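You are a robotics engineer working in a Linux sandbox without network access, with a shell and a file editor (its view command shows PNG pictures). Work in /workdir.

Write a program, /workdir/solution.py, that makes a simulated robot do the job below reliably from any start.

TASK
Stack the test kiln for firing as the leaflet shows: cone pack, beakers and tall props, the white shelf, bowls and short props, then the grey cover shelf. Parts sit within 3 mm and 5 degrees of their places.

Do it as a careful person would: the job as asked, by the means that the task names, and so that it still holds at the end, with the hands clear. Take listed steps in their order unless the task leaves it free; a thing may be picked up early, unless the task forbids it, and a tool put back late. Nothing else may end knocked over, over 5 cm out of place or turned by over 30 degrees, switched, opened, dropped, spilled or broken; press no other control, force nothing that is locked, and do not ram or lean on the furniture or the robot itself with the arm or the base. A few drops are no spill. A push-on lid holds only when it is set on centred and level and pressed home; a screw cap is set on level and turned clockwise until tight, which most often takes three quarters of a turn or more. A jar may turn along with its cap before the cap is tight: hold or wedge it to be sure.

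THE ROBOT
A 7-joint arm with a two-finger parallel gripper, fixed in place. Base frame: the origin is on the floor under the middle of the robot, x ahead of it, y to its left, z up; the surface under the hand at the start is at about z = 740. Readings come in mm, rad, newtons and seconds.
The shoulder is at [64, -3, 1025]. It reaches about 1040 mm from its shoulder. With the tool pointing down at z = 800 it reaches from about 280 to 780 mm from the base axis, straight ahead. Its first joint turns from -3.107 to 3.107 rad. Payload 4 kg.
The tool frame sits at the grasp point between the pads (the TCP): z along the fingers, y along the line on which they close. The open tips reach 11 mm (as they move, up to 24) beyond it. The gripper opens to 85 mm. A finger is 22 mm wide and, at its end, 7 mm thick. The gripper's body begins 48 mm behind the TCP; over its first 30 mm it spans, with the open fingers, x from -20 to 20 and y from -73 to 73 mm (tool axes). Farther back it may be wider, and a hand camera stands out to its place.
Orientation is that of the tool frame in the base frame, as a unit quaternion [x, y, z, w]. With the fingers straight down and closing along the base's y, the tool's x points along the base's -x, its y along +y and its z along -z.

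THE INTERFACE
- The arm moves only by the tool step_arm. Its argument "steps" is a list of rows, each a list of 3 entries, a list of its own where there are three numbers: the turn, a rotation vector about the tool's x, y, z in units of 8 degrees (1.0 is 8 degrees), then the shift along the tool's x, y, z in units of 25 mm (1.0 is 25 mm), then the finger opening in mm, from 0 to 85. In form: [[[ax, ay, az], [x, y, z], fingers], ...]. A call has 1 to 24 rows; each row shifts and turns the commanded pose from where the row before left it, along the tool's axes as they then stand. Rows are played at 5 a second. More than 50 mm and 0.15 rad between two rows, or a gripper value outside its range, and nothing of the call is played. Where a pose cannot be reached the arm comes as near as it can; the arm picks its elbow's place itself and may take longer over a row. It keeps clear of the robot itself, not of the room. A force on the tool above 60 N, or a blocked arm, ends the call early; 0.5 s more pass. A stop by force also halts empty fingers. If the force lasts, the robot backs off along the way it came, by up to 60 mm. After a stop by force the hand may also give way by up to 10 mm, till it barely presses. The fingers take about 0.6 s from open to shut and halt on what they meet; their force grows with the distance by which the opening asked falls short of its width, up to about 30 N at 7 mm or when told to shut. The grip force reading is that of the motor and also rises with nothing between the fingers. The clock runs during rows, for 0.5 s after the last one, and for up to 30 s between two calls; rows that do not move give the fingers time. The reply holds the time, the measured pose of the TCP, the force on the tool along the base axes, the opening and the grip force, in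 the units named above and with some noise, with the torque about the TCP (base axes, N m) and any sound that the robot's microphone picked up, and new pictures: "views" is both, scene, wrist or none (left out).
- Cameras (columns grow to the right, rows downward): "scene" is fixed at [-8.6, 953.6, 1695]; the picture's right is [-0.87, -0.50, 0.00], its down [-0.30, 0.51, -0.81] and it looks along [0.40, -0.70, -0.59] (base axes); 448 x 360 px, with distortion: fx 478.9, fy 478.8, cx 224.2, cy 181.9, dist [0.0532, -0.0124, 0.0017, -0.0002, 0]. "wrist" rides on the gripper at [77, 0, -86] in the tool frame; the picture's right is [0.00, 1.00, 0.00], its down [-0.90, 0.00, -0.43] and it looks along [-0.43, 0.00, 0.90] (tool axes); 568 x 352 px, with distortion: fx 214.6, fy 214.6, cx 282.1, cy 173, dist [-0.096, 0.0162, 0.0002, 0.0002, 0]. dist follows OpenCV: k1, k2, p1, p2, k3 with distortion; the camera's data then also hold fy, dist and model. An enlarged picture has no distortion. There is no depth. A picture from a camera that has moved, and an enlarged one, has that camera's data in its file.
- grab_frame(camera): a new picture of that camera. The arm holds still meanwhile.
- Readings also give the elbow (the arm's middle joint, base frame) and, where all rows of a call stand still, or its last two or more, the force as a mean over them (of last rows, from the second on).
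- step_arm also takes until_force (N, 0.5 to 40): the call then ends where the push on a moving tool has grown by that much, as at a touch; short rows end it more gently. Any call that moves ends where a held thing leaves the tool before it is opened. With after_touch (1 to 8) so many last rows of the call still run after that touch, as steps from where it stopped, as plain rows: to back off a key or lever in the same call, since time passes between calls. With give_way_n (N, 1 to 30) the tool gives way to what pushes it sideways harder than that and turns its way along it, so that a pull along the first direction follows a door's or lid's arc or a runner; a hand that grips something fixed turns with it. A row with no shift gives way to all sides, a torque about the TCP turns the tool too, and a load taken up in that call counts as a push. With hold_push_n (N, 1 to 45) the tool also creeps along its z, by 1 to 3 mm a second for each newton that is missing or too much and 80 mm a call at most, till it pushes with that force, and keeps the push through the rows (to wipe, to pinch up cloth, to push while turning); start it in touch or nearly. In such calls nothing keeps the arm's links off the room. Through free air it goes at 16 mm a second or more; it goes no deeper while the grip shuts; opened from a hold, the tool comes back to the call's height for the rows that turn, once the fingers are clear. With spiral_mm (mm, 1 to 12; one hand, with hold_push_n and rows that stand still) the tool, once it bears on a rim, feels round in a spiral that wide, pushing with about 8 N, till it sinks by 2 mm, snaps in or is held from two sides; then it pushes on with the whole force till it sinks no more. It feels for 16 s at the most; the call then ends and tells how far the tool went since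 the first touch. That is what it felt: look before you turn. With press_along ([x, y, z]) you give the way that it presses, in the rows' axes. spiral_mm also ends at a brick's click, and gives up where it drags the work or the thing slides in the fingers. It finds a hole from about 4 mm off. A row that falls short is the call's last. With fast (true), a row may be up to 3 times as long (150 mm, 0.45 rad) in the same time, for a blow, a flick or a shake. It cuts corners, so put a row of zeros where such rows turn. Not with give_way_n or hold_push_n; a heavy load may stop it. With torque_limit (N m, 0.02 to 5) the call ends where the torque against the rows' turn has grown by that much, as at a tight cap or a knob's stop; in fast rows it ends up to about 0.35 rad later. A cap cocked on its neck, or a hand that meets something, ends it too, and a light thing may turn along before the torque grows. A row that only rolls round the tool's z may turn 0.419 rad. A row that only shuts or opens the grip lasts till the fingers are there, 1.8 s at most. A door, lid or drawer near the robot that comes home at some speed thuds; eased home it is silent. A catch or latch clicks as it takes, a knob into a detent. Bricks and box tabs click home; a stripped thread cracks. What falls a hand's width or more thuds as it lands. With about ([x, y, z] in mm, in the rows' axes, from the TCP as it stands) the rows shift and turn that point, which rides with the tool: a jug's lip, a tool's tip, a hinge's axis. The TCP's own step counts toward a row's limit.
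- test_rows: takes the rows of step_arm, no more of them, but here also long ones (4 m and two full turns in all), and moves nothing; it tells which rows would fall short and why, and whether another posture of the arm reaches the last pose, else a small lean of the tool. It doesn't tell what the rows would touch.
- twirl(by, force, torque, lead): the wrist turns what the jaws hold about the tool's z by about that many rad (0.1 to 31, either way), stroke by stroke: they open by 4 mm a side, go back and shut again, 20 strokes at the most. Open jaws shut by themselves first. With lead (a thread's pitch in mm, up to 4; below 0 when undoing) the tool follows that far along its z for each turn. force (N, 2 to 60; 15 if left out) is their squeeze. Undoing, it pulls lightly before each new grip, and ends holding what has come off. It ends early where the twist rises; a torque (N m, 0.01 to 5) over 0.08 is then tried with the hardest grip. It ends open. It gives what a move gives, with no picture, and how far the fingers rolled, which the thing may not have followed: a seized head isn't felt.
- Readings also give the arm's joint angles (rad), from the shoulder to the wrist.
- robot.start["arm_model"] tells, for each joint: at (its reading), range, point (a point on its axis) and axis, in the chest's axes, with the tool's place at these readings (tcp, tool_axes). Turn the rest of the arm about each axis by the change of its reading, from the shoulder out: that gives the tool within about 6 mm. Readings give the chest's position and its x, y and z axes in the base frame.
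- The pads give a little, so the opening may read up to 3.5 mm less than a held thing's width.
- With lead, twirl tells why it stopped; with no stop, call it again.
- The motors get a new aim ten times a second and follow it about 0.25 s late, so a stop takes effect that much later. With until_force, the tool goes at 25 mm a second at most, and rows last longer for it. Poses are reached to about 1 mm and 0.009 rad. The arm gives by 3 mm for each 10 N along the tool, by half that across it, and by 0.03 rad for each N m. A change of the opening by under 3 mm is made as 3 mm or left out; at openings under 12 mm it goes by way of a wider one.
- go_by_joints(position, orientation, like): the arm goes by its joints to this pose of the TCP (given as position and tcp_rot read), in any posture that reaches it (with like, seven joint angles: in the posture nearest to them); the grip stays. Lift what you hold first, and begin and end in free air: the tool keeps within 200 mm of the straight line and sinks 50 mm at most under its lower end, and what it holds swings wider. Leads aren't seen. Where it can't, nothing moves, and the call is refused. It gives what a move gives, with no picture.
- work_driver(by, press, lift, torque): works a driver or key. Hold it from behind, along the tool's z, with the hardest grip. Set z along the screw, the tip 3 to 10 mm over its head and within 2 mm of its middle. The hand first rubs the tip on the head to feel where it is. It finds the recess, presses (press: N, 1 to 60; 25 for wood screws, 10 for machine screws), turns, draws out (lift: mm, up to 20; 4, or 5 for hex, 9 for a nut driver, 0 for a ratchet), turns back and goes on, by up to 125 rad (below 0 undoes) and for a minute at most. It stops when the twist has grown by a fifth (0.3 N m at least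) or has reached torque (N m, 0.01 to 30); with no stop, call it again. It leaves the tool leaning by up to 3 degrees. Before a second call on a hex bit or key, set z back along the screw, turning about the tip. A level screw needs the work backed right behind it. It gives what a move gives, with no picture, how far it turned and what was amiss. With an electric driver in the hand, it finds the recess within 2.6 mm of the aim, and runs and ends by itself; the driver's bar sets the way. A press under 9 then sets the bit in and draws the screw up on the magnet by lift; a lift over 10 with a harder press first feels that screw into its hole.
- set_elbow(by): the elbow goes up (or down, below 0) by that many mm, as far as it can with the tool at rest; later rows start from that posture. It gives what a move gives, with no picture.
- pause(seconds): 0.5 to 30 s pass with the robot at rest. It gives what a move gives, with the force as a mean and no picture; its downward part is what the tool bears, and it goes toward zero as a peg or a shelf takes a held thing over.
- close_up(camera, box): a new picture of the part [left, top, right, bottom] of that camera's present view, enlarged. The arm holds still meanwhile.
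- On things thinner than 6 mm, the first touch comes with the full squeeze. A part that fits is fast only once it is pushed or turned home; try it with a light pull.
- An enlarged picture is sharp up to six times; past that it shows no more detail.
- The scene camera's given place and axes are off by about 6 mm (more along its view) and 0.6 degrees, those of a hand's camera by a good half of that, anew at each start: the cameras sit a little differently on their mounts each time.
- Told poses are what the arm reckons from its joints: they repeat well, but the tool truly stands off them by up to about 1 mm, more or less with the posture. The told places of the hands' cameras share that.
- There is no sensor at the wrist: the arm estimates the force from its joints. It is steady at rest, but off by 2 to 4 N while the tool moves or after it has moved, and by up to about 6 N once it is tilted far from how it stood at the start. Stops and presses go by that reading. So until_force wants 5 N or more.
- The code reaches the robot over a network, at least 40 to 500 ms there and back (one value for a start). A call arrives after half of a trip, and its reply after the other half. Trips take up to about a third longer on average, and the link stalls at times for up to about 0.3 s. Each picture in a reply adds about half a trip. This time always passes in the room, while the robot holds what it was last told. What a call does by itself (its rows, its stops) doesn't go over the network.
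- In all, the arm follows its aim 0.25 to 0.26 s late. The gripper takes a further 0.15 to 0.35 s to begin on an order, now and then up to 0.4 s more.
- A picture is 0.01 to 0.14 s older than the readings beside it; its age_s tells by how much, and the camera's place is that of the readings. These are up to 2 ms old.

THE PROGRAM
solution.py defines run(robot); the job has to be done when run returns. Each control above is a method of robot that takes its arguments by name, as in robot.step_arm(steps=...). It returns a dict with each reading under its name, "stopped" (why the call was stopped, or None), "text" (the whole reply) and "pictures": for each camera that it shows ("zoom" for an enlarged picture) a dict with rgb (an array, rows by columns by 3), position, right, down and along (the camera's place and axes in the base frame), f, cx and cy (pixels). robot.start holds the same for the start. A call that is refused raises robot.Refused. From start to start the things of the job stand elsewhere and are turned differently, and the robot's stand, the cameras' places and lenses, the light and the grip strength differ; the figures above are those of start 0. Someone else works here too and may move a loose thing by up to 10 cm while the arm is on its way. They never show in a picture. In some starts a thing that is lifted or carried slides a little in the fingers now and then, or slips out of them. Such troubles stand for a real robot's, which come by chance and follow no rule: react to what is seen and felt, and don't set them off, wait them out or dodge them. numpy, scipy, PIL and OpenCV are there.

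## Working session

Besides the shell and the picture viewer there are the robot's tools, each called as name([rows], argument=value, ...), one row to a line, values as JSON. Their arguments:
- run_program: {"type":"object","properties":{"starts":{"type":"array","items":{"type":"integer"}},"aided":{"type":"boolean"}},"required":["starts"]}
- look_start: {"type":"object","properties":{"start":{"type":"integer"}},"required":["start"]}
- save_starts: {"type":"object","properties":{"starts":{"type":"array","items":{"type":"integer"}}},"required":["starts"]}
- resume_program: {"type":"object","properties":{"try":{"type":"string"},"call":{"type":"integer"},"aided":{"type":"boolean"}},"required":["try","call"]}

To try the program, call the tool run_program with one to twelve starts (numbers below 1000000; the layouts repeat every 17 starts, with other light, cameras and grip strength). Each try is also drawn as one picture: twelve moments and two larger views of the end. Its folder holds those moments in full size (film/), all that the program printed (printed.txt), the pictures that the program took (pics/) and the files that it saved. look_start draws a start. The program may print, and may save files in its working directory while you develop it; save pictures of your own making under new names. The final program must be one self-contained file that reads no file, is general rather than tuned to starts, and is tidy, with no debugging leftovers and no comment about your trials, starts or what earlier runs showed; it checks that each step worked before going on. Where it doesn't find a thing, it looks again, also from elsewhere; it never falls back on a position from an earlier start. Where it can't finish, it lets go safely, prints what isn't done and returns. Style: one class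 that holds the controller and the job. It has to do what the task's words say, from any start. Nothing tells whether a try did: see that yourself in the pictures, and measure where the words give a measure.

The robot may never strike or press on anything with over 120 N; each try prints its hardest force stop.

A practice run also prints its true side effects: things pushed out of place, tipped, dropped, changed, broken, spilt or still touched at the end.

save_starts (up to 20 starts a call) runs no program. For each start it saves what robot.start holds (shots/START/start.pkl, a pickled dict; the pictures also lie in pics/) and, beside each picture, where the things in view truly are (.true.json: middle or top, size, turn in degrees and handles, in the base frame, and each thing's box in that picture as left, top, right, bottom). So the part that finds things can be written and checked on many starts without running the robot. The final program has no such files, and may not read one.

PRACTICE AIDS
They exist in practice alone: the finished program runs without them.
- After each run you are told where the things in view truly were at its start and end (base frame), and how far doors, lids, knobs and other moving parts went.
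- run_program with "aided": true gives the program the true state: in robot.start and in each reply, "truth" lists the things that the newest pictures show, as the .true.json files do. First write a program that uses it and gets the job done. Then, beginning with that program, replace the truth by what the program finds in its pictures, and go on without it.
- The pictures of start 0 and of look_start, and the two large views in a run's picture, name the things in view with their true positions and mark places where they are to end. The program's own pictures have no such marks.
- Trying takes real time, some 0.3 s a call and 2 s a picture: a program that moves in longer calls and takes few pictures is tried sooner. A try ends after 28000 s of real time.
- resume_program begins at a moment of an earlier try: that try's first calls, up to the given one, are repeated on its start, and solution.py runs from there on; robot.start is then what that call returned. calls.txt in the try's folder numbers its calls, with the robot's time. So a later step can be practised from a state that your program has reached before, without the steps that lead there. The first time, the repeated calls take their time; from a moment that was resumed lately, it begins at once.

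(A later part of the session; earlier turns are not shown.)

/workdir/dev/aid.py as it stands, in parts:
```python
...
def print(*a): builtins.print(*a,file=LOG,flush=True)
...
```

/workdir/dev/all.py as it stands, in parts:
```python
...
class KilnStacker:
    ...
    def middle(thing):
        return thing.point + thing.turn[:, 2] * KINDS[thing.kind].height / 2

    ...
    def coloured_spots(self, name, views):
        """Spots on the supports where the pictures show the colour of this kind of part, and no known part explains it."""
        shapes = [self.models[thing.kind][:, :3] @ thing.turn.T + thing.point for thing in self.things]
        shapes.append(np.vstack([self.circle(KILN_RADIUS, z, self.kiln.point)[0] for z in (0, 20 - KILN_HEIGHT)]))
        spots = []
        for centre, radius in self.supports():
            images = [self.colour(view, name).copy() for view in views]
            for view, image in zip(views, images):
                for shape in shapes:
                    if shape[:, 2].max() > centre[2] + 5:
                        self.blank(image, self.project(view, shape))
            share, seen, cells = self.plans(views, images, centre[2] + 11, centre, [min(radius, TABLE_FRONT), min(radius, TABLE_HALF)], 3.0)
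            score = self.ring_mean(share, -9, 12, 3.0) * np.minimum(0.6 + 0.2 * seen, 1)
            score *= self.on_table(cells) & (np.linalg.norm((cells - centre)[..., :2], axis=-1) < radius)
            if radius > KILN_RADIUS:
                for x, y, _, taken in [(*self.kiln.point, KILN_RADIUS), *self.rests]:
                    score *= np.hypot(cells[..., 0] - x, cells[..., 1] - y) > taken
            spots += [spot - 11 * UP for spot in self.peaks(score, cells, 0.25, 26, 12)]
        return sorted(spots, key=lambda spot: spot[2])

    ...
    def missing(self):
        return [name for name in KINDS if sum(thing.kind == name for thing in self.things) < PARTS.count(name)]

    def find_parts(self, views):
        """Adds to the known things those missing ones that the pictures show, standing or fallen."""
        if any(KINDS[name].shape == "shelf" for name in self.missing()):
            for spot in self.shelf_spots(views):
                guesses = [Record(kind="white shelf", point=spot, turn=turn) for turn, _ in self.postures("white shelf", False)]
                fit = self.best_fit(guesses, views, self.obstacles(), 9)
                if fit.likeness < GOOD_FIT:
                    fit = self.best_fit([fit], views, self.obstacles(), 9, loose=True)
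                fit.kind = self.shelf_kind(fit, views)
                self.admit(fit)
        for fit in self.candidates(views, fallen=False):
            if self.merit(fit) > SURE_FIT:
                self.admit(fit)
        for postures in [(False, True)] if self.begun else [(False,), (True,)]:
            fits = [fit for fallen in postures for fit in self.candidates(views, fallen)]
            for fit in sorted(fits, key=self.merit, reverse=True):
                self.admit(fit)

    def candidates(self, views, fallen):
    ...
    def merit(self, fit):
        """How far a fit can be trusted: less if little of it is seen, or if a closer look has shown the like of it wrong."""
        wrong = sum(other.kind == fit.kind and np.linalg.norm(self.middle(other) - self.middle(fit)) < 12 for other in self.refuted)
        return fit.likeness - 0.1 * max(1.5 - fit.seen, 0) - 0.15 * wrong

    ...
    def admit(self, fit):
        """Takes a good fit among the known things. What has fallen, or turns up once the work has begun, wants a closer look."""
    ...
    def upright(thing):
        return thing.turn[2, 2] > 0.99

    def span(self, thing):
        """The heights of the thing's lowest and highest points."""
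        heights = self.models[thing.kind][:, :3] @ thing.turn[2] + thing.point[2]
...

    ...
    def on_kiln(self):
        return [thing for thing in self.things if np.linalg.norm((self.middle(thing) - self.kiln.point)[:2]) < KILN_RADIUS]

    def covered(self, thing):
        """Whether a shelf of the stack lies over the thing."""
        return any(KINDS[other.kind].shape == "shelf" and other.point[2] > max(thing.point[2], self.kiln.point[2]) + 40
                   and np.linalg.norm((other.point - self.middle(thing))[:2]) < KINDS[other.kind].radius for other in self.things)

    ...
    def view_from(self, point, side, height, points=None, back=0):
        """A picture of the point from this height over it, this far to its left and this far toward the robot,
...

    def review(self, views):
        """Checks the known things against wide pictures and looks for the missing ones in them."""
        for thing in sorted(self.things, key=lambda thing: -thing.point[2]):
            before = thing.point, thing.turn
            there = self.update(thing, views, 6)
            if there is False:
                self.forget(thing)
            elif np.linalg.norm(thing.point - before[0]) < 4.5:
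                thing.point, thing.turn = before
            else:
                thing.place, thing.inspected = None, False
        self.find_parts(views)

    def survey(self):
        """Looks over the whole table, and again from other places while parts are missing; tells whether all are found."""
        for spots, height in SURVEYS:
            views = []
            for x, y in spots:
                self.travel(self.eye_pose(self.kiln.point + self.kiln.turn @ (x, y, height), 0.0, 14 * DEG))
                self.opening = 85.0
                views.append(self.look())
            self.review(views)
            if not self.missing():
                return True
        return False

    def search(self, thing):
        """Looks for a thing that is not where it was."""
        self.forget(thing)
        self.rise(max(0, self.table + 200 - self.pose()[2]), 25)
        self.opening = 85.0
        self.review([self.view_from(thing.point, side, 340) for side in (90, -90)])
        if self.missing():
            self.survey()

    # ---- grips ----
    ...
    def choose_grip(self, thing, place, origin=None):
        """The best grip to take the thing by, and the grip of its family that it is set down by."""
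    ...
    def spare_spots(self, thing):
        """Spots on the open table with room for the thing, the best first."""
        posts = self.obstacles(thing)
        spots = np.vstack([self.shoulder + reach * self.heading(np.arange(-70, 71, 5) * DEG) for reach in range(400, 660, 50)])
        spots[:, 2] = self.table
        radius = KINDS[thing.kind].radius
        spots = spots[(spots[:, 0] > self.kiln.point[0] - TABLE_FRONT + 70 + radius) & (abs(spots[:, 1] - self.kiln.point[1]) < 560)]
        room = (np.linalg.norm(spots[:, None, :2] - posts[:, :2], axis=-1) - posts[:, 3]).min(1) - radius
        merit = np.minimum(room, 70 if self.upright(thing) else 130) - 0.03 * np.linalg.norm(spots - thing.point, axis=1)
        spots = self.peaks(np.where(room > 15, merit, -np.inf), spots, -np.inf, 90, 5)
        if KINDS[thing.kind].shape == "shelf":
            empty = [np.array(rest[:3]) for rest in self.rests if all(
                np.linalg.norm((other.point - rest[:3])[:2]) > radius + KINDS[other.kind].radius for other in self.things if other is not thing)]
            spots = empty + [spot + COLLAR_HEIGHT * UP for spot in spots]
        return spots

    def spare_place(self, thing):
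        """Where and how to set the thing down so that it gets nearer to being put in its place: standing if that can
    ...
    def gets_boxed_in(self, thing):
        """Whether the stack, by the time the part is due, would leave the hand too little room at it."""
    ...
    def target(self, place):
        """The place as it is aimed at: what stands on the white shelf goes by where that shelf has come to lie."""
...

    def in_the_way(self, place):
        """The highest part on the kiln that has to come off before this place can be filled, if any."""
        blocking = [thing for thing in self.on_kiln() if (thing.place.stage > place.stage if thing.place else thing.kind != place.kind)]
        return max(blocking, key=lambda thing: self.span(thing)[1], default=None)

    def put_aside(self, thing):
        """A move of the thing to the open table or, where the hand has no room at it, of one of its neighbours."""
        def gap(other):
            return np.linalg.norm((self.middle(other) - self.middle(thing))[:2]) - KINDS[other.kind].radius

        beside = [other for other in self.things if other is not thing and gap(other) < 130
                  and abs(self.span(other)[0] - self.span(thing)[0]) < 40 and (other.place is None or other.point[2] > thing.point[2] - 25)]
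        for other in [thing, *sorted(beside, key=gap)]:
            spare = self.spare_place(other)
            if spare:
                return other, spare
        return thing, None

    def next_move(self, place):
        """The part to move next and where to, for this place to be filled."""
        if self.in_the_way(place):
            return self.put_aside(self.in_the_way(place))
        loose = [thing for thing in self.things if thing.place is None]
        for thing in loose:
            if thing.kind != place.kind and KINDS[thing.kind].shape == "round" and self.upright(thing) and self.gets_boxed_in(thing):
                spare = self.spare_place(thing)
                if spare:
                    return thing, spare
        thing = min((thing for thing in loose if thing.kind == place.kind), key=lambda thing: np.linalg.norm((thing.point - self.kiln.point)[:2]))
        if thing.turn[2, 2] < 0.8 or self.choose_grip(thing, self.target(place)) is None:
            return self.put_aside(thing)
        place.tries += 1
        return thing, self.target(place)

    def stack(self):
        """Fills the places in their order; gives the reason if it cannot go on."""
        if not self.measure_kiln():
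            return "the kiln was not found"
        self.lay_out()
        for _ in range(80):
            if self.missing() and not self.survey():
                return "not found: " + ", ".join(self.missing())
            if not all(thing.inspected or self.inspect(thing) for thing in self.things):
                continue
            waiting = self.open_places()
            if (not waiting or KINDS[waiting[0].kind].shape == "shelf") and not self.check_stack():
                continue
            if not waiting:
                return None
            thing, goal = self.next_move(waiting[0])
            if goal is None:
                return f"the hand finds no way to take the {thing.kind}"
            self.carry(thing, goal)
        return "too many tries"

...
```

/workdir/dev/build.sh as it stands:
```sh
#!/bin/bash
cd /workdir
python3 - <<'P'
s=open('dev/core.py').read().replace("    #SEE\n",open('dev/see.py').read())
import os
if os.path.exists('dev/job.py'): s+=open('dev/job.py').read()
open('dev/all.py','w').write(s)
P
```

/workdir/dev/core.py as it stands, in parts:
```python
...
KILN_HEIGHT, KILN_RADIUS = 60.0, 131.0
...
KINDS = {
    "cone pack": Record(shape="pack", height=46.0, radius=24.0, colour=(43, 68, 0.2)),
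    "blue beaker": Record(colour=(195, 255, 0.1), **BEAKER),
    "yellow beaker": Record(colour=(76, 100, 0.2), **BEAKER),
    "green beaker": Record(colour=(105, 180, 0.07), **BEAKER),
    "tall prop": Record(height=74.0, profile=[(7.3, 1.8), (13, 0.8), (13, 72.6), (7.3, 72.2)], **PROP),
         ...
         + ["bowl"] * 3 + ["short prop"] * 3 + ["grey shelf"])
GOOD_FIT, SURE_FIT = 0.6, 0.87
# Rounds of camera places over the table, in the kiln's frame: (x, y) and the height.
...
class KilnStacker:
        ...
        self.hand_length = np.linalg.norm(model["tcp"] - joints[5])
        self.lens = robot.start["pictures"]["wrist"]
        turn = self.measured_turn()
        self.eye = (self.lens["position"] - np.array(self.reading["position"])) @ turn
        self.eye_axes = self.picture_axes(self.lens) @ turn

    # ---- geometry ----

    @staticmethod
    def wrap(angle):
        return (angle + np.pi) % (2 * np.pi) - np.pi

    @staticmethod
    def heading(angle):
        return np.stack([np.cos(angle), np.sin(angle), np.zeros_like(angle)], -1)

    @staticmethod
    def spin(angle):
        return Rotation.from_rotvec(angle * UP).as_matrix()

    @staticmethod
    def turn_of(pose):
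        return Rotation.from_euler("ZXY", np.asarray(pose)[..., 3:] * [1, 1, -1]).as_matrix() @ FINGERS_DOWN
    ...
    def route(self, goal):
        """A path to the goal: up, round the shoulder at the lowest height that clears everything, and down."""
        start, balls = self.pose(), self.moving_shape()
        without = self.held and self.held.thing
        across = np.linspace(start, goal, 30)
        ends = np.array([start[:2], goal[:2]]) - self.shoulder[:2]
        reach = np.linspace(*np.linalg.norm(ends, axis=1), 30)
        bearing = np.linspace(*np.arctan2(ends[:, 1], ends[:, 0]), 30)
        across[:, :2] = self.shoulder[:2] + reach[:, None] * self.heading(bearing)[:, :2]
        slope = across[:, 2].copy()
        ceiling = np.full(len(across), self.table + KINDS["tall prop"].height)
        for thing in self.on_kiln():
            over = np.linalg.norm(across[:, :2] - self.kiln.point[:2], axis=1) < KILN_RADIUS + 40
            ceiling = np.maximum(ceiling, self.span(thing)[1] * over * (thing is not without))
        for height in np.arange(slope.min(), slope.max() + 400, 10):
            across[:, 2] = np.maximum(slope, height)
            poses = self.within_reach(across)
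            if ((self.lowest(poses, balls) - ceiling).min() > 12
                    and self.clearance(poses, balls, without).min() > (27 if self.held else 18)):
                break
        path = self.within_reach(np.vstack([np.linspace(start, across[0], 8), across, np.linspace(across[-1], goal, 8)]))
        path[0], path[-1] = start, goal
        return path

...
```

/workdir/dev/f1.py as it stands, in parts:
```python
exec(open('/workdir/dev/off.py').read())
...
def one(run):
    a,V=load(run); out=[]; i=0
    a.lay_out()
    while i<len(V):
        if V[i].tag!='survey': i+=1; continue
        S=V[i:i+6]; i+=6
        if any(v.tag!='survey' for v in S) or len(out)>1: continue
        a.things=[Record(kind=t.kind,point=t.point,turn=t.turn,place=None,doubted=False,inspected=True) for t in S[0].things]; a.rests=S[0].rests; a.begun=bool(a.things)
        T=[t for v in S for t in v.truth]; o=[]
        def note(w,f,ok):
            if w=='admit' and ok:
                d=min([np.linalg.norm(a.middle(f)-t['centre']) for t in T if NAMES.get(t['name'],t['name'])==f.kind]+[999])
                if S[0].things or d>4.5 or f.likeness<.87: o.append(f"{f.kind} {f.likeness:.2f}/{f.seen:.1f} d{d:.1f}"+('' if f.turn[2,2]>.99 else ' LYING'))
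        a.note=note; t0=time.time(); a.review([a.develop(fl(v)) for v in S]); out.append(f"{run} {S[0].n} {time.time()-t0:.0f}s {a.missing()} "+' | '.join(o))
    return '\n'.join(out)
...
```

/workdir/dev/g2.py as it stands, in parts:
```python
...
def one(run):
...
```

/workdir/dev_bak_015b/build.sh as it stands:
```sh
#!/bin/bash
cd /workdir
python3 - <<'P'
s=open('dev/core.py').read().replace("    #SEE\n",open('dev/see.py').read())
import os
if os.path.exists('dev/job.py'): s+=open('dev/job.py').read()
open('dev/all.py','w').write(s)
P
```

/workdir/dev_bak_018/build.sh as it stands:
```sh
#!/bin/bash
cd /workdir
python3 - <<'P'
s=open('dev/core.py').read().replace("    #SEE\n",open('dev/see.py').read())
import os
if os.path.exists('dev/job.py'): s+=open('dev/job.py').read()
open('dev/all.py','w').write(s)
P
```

```bash
cd /workdir; export OMP_NUM_THREADS=1; cat > dev/g5.py <<'E'
import sys,re,numpy as np
t=sys.stdin.read()
for k in ('inspe','appro','carry','check'):
    v=np.array([float(x) for x in re.findall(k+r' ([\d.]+)/[12]\.',t)]); print(k,len(v),v.min(),np.percentile(v,15).round(2),v.mean().round(3),end=' | ')
print()
E
for c in '43, 68, 0.2' '43, 68, 0.27' '43, 72, 0.2' '43, 72, 0.27' '43, 76, 0.27'; do sed -i "s/radius=24.0, colour=([0-9., ]*))/radius=24.0, colour=($c))/" dev/core.py; dev/build.sh; echo -n "$c: "; python3 dev/g4.py '01[678]' | python3 dev/g5.py; done;  sed -i "s/radius=24.0, colour=([0-9., ]*))/radius=24.0, colour=(43, 68, 0.2))/" dev/core.py; dev/build.sh
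```

```text
43, 68, 0.2: inspe 35 0.83 0.88 0.907 | appro 22 0.81 0.83 0.89 | carry 22 0.71 0.8 0.871 | check 33 0.7 0.73 0.789 | 
43, 68, 0.27: inspe 35 0.82 0.87 0.895 | appro 22 0.8 0.82 0.885 | carry 22 0.67 0.79 0.864 | check 33 0.67 0.71 0.765 | 
43, 72, 0.2: inspe 35 0.85 0.89 0.909 | appro 22 0.81 0.83 0.892 | carry 22 0.85 0.86 0.896 | check 33 0.73 0.75 0.803 | 
43, 72, 0.27: inspe 35 0.84 0.87 0.897 | appro 22 0.8 0.82 0.885 | carry 22 0.82 0.86 0.888 | check 33 0.69 0.71 0.777 | 
43, 76, 0.27: inspe 35 0.85 0.87 0.897 | appro 22 0.8 0.82 0.885 | carry 22 0.82 0.86 0.891 | check 33 0.69 0.72 0.782 | 
```

```bash
cd /workdir; grep -n 'cone pack": Record' dev/core.py; sed -i "s/radius=24.0, colour=([0-9., ]*))/radius=24.0, colour=(43, 72, 0.2))/" dev/core.py; dev/build.sh; export OMP_NUM_THREADS=1; python3 dev/g2.py '01[678]' | cut -c1-110
```

```text
38:    "cone pack": Record(shape="pack", height=46.0, radius=24.0, colour=(43, 68, 0.2)),
016_start34/ *0.87/2.6 c0.89
016_start35/ *0.88/2.8 c0.83 | X0.59/2.1 c0.38 | 0.56/2.2 c0.39
016_start36/ *0.84/2.6 c0.89
016_start37/ *0.88/3.0 c0.90
016_start38/ *0.79/3.0 c0.78 | X0.68/1.3 c0.65
016_start39/ *0.82/2.3 c0.84
016_start40/ *0.82/3.0 c0.68 | 0.58/0.5 c0.96
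016_start41/ *0.86/2.6 c0.79
016_start42/ *0.82/3.0 c0.79
016_start43/ *0.90/3.0 c0.87 | 0.56/2.0 c0.60
016_start44/ *0.78/3.0 c0.70 | X0.62/1.1 c0.61 | 0.57/0.8 c0.93
016_start45/ *0.85/2.9 c0.84 | 0.86/0.8 c0.85 | X0.68/1.1 c0.79 | 0.60/1.7 c0.58 | X0.62/1.2 c0.57
017_start46/ *0.90/3.0 c0.91
017_start47/ *0.86/3.0 c0.81
017_start48/ *0.89/3.0 c0.87
017_start49/ *0.86/2.7 c0.92 | X0.75/1.2 c0.61
017_start50/ *0.83/3.0 c0.75 | X0.61/1.0 c0.55
017_start51/ *0.88/2.6 c0.92 | 0.64/2.4 c0.75 d10
017_start52/ *0.85/2.9 c0.75 | 0.57/2.1 c0.34 | 0.55/2.3 c0.32
017_start53/ *0.74/2.5 c0.77
017_start54/ *0.87/3.0 c0.83
017_start55/ *0.69/3.0 c0.71
017_start56/ *0.87/2.1 c0.90
017_start57/ *0.92/3.0 c0.80
018_start49/ *0.87/2.7 c0.93 | X0.76/1.1 c0.61
018_start52/ *0.82/2.9 c0.74 | X0.59/2.1 c0.38 | 0.56/2.2 c0.34
018_start56/ *0.86/2.0 c0.92 | 0.56/1.5 c0.43
018_start58/ *0.80/2.6 c0.70 | 0.62/0.1 c0.84
018_start59/ *0.82/3.0 c0.80
018_start60/ *0.88/3.0 c0.82
018_start61/ *0.80/3.0 c0.70
018_start62/ *0.87/3.0 c0.88
018_start63/ *0.91/3.0 c0.95 | X0.84/1.5 c0.74 | X0.74/1.7 c0.74 | 0.66/1.6 c0.73
018_start64/ *0.85/3.0 c0.75
018_start65/ *0.85/3.0 c0.83
018_start66/ *0.76/2.4 c0.76
```

```bash
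cd /workdir; awk '$1>=343' runs/018_start62/log.txt | grep 'CARRY\|down\|CALL' | cut -c1-190 | head -50
```

```text
   CALL 56 step_arm 113.3 stopped in row 8: the held thing left the tool; the commanded pose is now the measured one ['heard: thud'] [585.2, -47.4, 912.8] [-0.01, 0.688, 0.188, 1.314, -0.161
   CALL 226 step_arm 402.9  ['heard: thud'] [536.2, -403.3, 953.5] [-0.579, 0.84, 0.314, 0.888, -0.229, 1.44, 0.115] 55.2 [0.2, -1.4, -0.6]
343 t=591.0 CARRY bowl [ 666.7 -243.3  882.6] tilt 0 yaw 30 -> [ 571.3 -180.3  882.6] tilt 0
   CALL 354 step_arm 606.6 stopped in row 4: the force on the tool changed by as much as was asked; the commanded pos [] [572.1, -181.2, 948.6] [0.002, 0.675, 0.639, 1.314, -0.407, 1.276, -0
  354 down off [ 1.2 -0.9 31.7] F=[1.0, -0.3, 1.6] hand [-50.2   0.4   0.2] J3=0.639
   CALL 357 step_arm 615.6 stopped in row 24: the force on the tool changed by as much as was asked; the commanded po [] [572.1, -180.2, 948.4] [-0.005, 0.679, 0.632, 1.304, -0.407, 1.288, -
  357 down off [ 0.8  0.3 31.9] F=[0.8, -1.9, -0.1] hand [-50.2   0.4  -0.5] J3=0.632
   CALL 360 step_arm 624.7 stopped in row 24: the force on the tool changed by as much as was asked; the commanded po [] [572.3, -181.8, 948.6] [-0.014, 0.679, 0.627, 1.304, -0.41, 1.288, -0
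  360 down off [ 1.2 -1.3 31.9] F=[0.2, -0.5, 1.6] hand [-50.2   0.8  -0.5] J3=0.627
381 t=659.4 CARRY bowl [ 663.6 -243.4  882.6] tilt 0 yaw 0 -> [ 571.3 -180.3  882.6] tilt 0
   CALL 392 step_arm 675.0 stopped in row 4: the force on the tool changed by as much as was asked; the commanded pos [] [572.3, -181.3, 949.0] [-0.162, 0.632, 0.325, 1.306, -0.202, 1.23, -0
  392 down off [ 1.4 -1.4 31.9] F=[0.3, -0.4, 1.2] hand [-50.2   0.1   0.3] J3=0.325
   CALL 395 step_arm 684.1 stopped in row 24: the force on the tool changed by as much as was asked; the commanded po [] [571.9, -180.9, 949.0] [-0.168, 0.632, 0.316, 1.304, -0.199, 1.23, -0
  395 down off [ 0.7 -0.7 32. ] F=[0.5, -1.0, 0.2] hand [-50.2   0.4   0.2] J3=0.316
   CALL 398 step_arm 693.3 stopped in row 24: the force on the tool changed by as much as was asked; the commanded po [] [571.5, -181.1, 948.9] [-0.171, 0.628, 0.309, 1.309, -0.195, 1.225, -
  398 down off [ 0.2 -0.8 32. ] F=[0.4, -2.2, 1.8] hand [-50.2   0.3   0.4] J3=0.309
419 t=728.0 CARRY bowl [ 664.1 -244.2  882.6] tilt 0 yaw 0 -> [ 571.3 -180.3  882.6] tilt 0
   CALL 430 step_arm 743.7 stopped in row 4: the force on the tool changed by as much as was asked; the commanded pos [] [572.1, -180.7, 948.3] [-0.33, 0.628, 0.017, 1.29, -0.009, 1.223, -0.
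  430 down off [ 0.9 -0.7 32. ] F=[0.9, 0.2, 1.0] hand [-50.3  -0.1   0. ] J3=0.017
   CALL 433 step_arm 752.8 stopped in row 24: the force on the tool changed by as much as was asked; the commanded po [] [572.0, -180.5, 948.3] [-0.332, 0.625, 0.026, 1.299, -0.026, 1.215, -
  433 down off [ 0.9 -0.5 31.7] F=[0.7, 0.3, 1.5] hand [-50.1   0.6  -0. ] J3=0.026
   CALL 436 step_arm 761.9 stopped in row 24: the force on the tool changed by as much as was asked; the commanded po [] [571.2, -181.1, 948.3] [-0.326, 0.623, 0.038, 1.302, -0.035, 1.213, -
  436 down off [-0.2 -0.6 32.1] F=[0.1, -0.8, 0.0] hand [-50.1   0.6  -0. ] J3=0.038
457 t=796.4 CARRY bowl [ 664.9 -244.4  882.6] tilt 0 yaw 0 -> [ 571.3 -180.3  882.6] tilt 0
   CALL 468 step_arm 811.7 stopped in row 4: the force on the tool changed by as much as was asked; the commanded pos [] [571.1, -180.8, 949.1] [-0.489, 0.648, -0.265, 1.283, 0.168, 1.236, -
  468 down off [ 0.  -0.7 31.5] F=[-0.1, -1.5, 0.9] hand [-49.9  -0.   -0.1] J3=-0.265
   CALL 471 step_arm 820.7 stopped in row 24: the force on the tool changed by as much as was asked; the commanded po [] [571.7, -181.1, 949.2] [-0.492, 0.648, -0.269, 1.283, 0.164, 1.232, -
  471 down off [ 0.6 -1.1 31.9] F=[-0.7, -2.0, 0.2] hand [-50.1   0.3  -0.1] J3=-0.269
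   CALL 474 step_arm 829.8 stopped in row 24: the force on the tool changed by as much as was asked; the commanded po [] [571.9, -181.6, 949.1] [-0.489, 0.646, -0.262, 1.285, 0.162, 1.229, -
  474 down off [ 0.8 -1.7 31.8] F=[-0.7, -0.6, -0.9] hand [-50.1   0.3   0.1] J3=-0.262
495 t=864.5 CARRY bowl [ 664.7 -245.6  882.6] tilt 0 yaw 0 -> [ 571.3 -180.3  882.6] tilt 0
   CALL 506 step_arm 880.3 stopped in row 4: the force on the tool changed by as much as was asked; the commanded pos [] [571.5, -180.2, 948.1] [-0.583, 0.674, -0.456, 1.285, 0.3, 1.246, -0.
  506 down off [ 0.4 -0.3 31.1] F=[0.1, -0.3, 0.3] hand [-50.1  -0.2   0.4] J3=-0.456
   CALL 509 step_arm 889.4 stopped in row 24: the force on the tool changed by as much as was asked; the commanded po [] [571.9, -180.7, 948.2] [-0.581, 0.675, -0.443, 1.278, 0.281, 1.25, -0
  509 down off [ 0.5 -0.3 31.9] F=[-0.7, -0.4, 0.6] hand [-50.1   0.2  -0.2] J3=-0.443
   CALL 512 step_arm 898.5 stopped in row 24: the force on the tool changed by as much as was asked; the commanded po [] [572.5, -180.5, 948.4] [-0.581, 0.672, -0.435, 1.279, 0.269, 1.244, -
  512 down off [ 1.3 -0.  31.8] F=[0.7, -0.7, 1.3] hand [-50.2   0.7  -0.2] J3=-0.435
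534 t=934.9 CARRY bowl [ 664.8 -246.3  882.6] tilt 0 yaw 0 -> [ 571.3 -180.3  882.6] tilt 0
   CALL 546 step_arm 951.8 stopped in row 4: the force on the tool changed by as much as was asked; the commanded pos [] [570.5, -181.1, 949.2] [-0.463, 0.639, -0.22, 1.29, 0.143, 1.227, -0.
  546 down off [-0.7 -1.  31.7] F=[0.3, -0.2, 1.8] hand [-49.9  -0.1   0. ] J3=-0.22
   CALL 549 step_arm 961.2 stopped in row 24: the force on the tool changed by as much as was asked; the commanded po [] [571.1, -181.7, 943.6] [-0.471, 0.646, -0.225, 1.299, 0.14, 1.211, -0
  549 down off [-0.2 -1.4 31.4] F=[-0.3, -0.6, 0.3] hand [-49.9   0.3   0. ] J3=-0.225
   CALL 552 step_arm 970.4 stopped in row 24: the force on the tool changed by as much as was asked; the commanded po [] [571.9, -180.6, 943.5] [-0.466, 0.648, -0.222, 1.293, 0.138, 1.216, -
  552 down off [ 0.4 -0.3 31.7] F=[1.1, -1.2, 1.2] hand [-49.9   0.2  -0.1] J3=-0.222
577 t=1010.2 CARRY bowl [ 569.7 -172.6  882.6] tilt 0 yaw -10 -> [ 571.3 -180.3  882.6] tilt 0
  588 down off [ 0.4  0.2 -0.7] F=[-0.1, -1.1, 0.0] hand [ 0.5  0.3 10.4] J3=-0.642
591 t=1028.9 CARRY bowl [ 665.2 -246.7  882.6] tilt 0 yaw 0 -> [ 674.1 -239.9  882.6] tilt 0
  602 down off [ 0.5 -0.1 -0.3] F=[0.6, -0.9, -0.3] hand [0.  0.2 5.5] J3=-0.586
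612 t=1062.0 CARRY grey shelf [ 740.9 -429.2  769.6] tilt 0 yaw -5 -> [ 639.9 -180.5  932.6] tilt 0
  623 down off [-0.1 -0.4  0.1] F=[0.8, 0.0, -4.2] hand [-0.1  0.1 21.3] J3=0.183
```

```bash
cd /workdir; sed -i "s/radius=24.0, colour=([0-9., ]*))/radius=24.0, colour=(43, 70, 0.2))/" dev/core.py; python3 - <<'E'
s=open('dev/job.py').read()
old=s[s.index('    def in_the_way(self, place):'):s.index('    def put_aside(self, thing):')]
new='''    def in_the_way(self, due, place):
        """The highest part on the kiln that has to come off before the due one can go to this place, if any."""
        def blocks(thing):
            if thing.place:
                return thing.place.stage > place.stage
            return thing.kind != place.kind or self.apart(self.middle(thing), place.point) < 65

        blocking = [thing for thing in self.on_kiln() if thing is not due and blocks(thing)]
        return max(blocking, key=lambda thing: self.span(thing)[1], default=None)

'''
s=s.replace(old,new)
old=s[s.index('        if self.in_the_way(place):'):s.index('    def stack(self):')]
new='''        loose = [thing for thing in self.things if thing.place is None]
        due = min((thing for thing in loose if thing.kind == place.kind),
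                  key=lambda thing: (max(self.apart(thing.point, self.kiln.point), KILN_RADIUS), self.apart(thing.point, place.point)))
        blocking = self.in_the_way(due, place)
        if blocking:
            return self.put_aside(blocking)
        for thing in loose:
            if thing.kind != place.kind and KINDS[thing.kind].shape == "round" and self.upright(thing) and self.gets_boxed_in(thing):
                spare = self.spare_place(thing)
                if spare:
                    return thing, spare
        if due.turn[2, 2] < 0.8 or self.choose_grip(due, self.target(place)) is None:
            return self.put_aside(due)
        place.tries += 1
        return due, self.target(place)

'''
s=s.replace(old,new)
s=s.replace("np.linalg.norm((self.middle(thing) - self.kiln.point)[:2]) < KILN_RADIUS]","self.apart(self.middle(thing), self.kiln.point) < KILN_RADIUS]")
s=s.replace("np.linalg.norm((other.point - self.middle(thing))[:2]) < KINDS[other.kind].radius for","self.apart(other.point, self.middle(thing)) < KINDS[other.kind].radius for")
s=s.replace("np.linalg.norm((other.point - rest[:3])[:2]) > radius","self.apart(other.point, rest) > radius")
s=s.replace("return np.linalg.norm((self.middle(other) - self.middle(thing))[:2]) - KINDS[other.kind].radius","return self.apart(self.middle(other), self.middle(thing)) - KINDS[other.kind].radius")
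s=s.replace('''    def review(self, views):
        """Checks the known things against wide pictures and looks for the missing ones in them."""''','''    def review(self, views):
        """Checks the known things against wide pictures."""''')
s=s.replace('''                thing.place, thing.inspected = None, False
        self.find_parts(views)
''','''                thing.place, thing.inspected = None, False
''')
s=s.replace('''            self.review(views)
            if not self.missing():''','''            self.review(views)
            self.find_parts(views)
            if not self.missing():''')
s=s.replace('''        self.review([self.view_from(thing.point, side, 340) for side in (90, -90)])
''','''        views = [self.view_from(thing.point, side, 340) for side in (90, -90)]
        self.review(views)
        self.find_parts(views, FAIR_FIT)
''')
s=s.replace('''        if self.missing():
            self.find_parts(views)
        return sound''','''        self.find_parts(views, FAIR_FIT)
        return sound''')
open('dev/job.py','w').write(s)
s=open('dev/see.py').read()
s=s.replace('''    def find_parts(self, views):
        """Adds to the known things those missing ones that the pictures show, standing or fallen."""''','''    def find_parts(self, views, least=0.0):
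        """Adds to the known things those missing ones that the pictures show, standing or fallen, with this merit at least."""''')
s=s.replace('''            for fit in sorted(fits, key=self.merit, reverse=True):
                self.admit(fit)''','''            for fit in sorted(fits, key=self.merit, reverse=True):
                if self.merit(fit) > least:
                    self.admit(fit)''')
s=s.replace("fit.likeness - 0.1 * max(1.5 - fit.seen, 0) - 0.15 * wrong","fit.likeness - 0.15 * max(1.7 - fit.seen, 0) - 0.15 * wrong")
s=s.replace("np.linalg.norm((cells - centre)[..., :2], axis=-1) < radius","self.apart(cells, centre) < radius")
s=s.replace('''                for x, y, _, taken in [(*self.kiln.point, KILN_RADIUS), *self.rests]:
                    score *= np.hypot(cells[..., 0] - x, cells[..., 1] - y) > taken''','''                for *foot, taken in [(*self.kiln.point, KILN_RADIUS), *self.rests]:
                    score *= self.apart(cells, foot) > taken''')
open('dev/see.py','w').write(s)
s=open('dev/core.py').read()
s=s.replace("GOOD_FIT, SURE_FIT = 0.6, 0.87","GOOD_FIT, FAIR_FIT, SURE_FIT = 0.6, 0.7, 0.87")
s=s.replace('''    @staticmethod
    def heading(angle):''','''    @staticmethod
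    def apart(one, other):
        """The level distance between points."""
        return np.linalg.norm(np.asarray(one)[..., :2] - np.asarray(other)[..., :2], axis=-1)

    @staticmethod
    def heading(angle):''')
s=s.replace("over = np.linalg.norm(across[:, :2] - self.kiln.point[:2], axis=1) < KILN_RADIUS + 40","over = self.apart(across, self.kiln.point) < KILN_RADIUS + 40")
open('dev/core.py','w').write(s)
E
sed -i 's/a.review(\[a.develop(fl(v)) for v in S\]);/W=[a.develop(fl(v)) for v in S]; a.review(W); a.find_parts(W);/' dev/f1.py
dev/build.sh; python3 -c "import ast;ast.parse(open('dev/all.py').read())"; diff dev_bak_018/all.py dev/all.py | head -250
```

```text
16c16
< TABLE_FRONT, TABLE_BACK, TABLE_HALF = 440.0, 300.0, 685.0
---
> TABLE_FRONT, TABLE_BACK, TABLE_HALF = 440.0, 270.0, 685.0
38c38
<     "cone pack": Record(shape="pack", height=46.0, radius=24.0, colour=(43, 68, 0.2)),
---
>     "cone pack": Record(shape="pack", height=46.0, radius=24.0, colour=(43, 70, 0.2)),
51c51
< GOOD_FIT, SURE_FIT = 0.6, 0.87
---
> GOOD_FIT, FAIR_FIT, SURE_FIT = 0.6, 0.7, 0.87
93a94,98
>     def apart(one, other):
>         """The level distance between points."""
>         return np.linalg.norm(np.asarray(one)[..., :2] - np.asarray(other)[..., :2], axis=-1)
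> 
>     @staticmethod
293c298
<             over = np.linalg.norm(across[:, :2] - self.kiln.point[:2], axis=1) < KILN_RADIUS + 40
---
>             over = self.apart(across, self.kiln.point) < KILN_RADIUS + 40
394a400,404
>     @staticmethod
>     def blank(image, pixels):
>         """Sets the image to zero within the hull of these pixels."""
>         cv2.fillConvexPoly(image, cv2.convexHull(np.clip(pixels, -9000, 9000).astype(np.int32)), 0)
> 
406,407c416
<             corners = self.project(view, np.array(block) @ view.turn.T + view.tcp)
<             cv2.fillConvexPoly(mask, cv2.convexHull(np.clip(corners, -9000, 9000).astype(np.int32)), 0)
---
>             self.blank(mask, self.project(view, np.array(block) @ view.turn.T + view.tcp))
633c642
<                       weight=length * self.in_sight(points, eye, posts), whole=length.sum())
---
>                       length=length, weight=length * self.in_sight(points, eye, posts))
642c651,652
<             weight = edges.weight * self.sample(view.clear, pixels) / edges.whole
---
>             telling = np.where(edges.painted, 1, 0.25)
>             weight = telling * edges.weight * self.sample(view.clear, pixels) / (telling @ edges.length)
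778,784c788,789
<         images = []
<         for view in views:
<             images.append(self.colour(view, name).copy())
<             for thing in self.things:
<                 if KINDS[thing.kind].colour == KINDS[name].colour:
<                     pixels = self.project(view, self.models[thing.kind][:, :3] @ thing.turn.T + thing.point)
<                     cv2.fillConvexPoly(images[-1], cv2.convexHull(np.clip(pixels, -9000, 9000).astype(np.int32)), 0)
---
>         shapes = [self.models[thing.kind][:, :3] @ thing.turn.T + thing.point for thing in self.things]
>         shapes.append(np.vstack([self.circle(KILN_RADIUS, z, self.kiln.point)[0] for z in (0, 20 - KILN_HEIGHT)]))
786a792,796
>             images = [self.colour(view, name).copy() for view in views]
>             for view, image in zip(views, images):
>                 for shape in shapes:
>                     if shape[:, 2].max() > centre[2] + 5:
>                         self.blank(image, self.project(view, shape))
789c799
<             score *= self.on_table(cells) & (np.linalg.norm((cells - centre)[..., :2], axis=-1) < radius)
---
>             score *= self.on_table(cells) & (self.apart(cells, centre) < radius)
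791,792c801,802
<                 for x, y, _, taken in [(*self.kiln.point, KILN_RADIUS), *self.rests]:
<                     score *= np.hypot(cells[..., 0] - x, cells[..., 1] - y) > taken
---
>                 for *foot, taken in [(*self.kiln.point, KILN_RADIUS), *self.rests]:
>                     score *= self.apart(cells, foot) > taken
807a818,821
>         """Whether the thing would reach into the kiln's body or into a known part."""
>         points = self.models[thing.kind][:, :3] @ thing.turn.T + thing.point - self.kiln.point
>         if ((np.linalg.norm(points[:, :2], axis=1) < KILN_RADIUS - 4) & (points[:, 2] < -10)).any():
>             return True
815,816c829,830
<     def find_parts(self, views):
<         """Adds to the known things those missing ones that the pictures show, standing or fallen."""
---
>     def find_parts(self, views, least=0.0):
>         """Adds to the known things those missing ones that the pictures show, standing or fallen, with this merit at least."""
831c845,846
<                 self.admit(fit)
---
>                 if self.merit(fit) > least:
>                     self.admit(fit)
848c863
<         return fit.likeness - 0.1 * max(1.5 - fit.seen, 0) - 0.15 * wrong
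---
>         return fit.likeness - 0.15 * max(1.7 - fit.seen, 0) - 0.15 * wrong
887c902
<         return [thing for thing in self.things if np.linalg.norm((self.middle(thing) - self.kiln.point)[:2]) < KILN_RADIUS]
---
>         return [thing for thing in self.things if self.apart(self.middle(thing), self.kiln.point) < KILN_RADIUS]
892c907
<                    and np.linalg.norm((other.point - self.middle(thing))[:2]) < KINDS[other.kind].radius for other in self.things)
---
>                    and self.apart(other.point, self.middle(thing)) < KINDS[other.kind].radius for other in self.things)
959c974
<         """Checks the known things against wide pictures and looks for the missing ones in them."""
---
>         """Checks the known things against wide pictures."""
969d983
<         self.find_parts(views)
979a994
>             self.find_parts(views)
989c1004,1006
<         self.review([self.view_from(thing.point, side, 340) for side in (90, -90)])
---
>         views = [self.view_from(thing.point, side, 340) for side in (90, -90)]
>         self.review(views)
>         self.find_parts(views, FAIR_FIT)
1069c1086
<                 np.linalg.norm((other.point - rest[:3])[:2]) > radius + KINDS[other.kind].radius for other in self.things if other is not thing)]
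---
>                 self.apart(other.point, rest) > radius + KINDS[other.kind].radius for other in self.things if other is not thing)]
1294,1295c1311
<         if self.missing():
<             self.find_parts(views)
---
>         self.find_parts(views, FAIR_FIT)
1298,1300c1314,1321
<     def in_the_way(self, place):
<         """The highest part on the kiln that has to come off before this place can be filled, if any."""
<         blocking = [thing for thing in self.on_kiln() if (thing.place.stage > place.stage if thing.place else thing.kind != place.kind)]
---
>     def in_the_way(self, due, place):
>         """The highest part on the kiln that has to come off before the due one can go to this place, if any."""
>         def blocks(thing):
>             if thing.place:
>                 return thing.place.stage > place.stage
>             return thing.kind != place.kind or self.apart(self.middle(thing), place.point) < 65
> 
>         blocking = [thing for thing in self.on_kiln() if thing is not due and blocks(thing)]
1306c1327
<             return np.linalg.norm((self.middle(other) - self.middle(thing))[:2]) - KINDS[other.kind].radius
---
>             return self.apart(self.middle(other), self.middle(thing)) - KINDS[other.kind].radius
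1318,1319d1338
<         if self.in_the_way(place):
<             return self.put_aside(self.in_the_way(place))
1320a1340,1344
>         due = min((thing for thing in loose if thing.kind == place.kind),
>                   key=lambda thing: (max(self.apart(thing.point, self.kiln.point), KILN_RADIUS), self.apart(thing.point, place.point)))
>         blocking = self.in_the_way(due, place)
>         if blocking:
>             return self.put_aside(blocking)
1326,1328c1350,1351
<         thing = min((thing for thing in loose if thing.kind == place.kind), key=lambda thing: np.linalg.norm((thing.point - self.kiln.point)[:2]))
<         if thing.turn[2, 2] < 0.8 or self.choose_grip(thing, self.target(place)) is None:
<             return self.put_aside(thing)
---
>         if due.turn[2, 2] < 0.8 or self.choose_grip(due, self.target(place)) is None:
>             return self.put_aside(due)
1330c1353
<         return thing, self.target(place)
---
>         return due, self.target(place)
```

```bash
cd /workdir; grep -v '#DEV$' dev/all.py > solution.py; grep -n 'note\|DEV\|truth' solution.py; python3 -c "import solution"; wc solution.py
```

```text
 1386  9327 79163 solution.py
```

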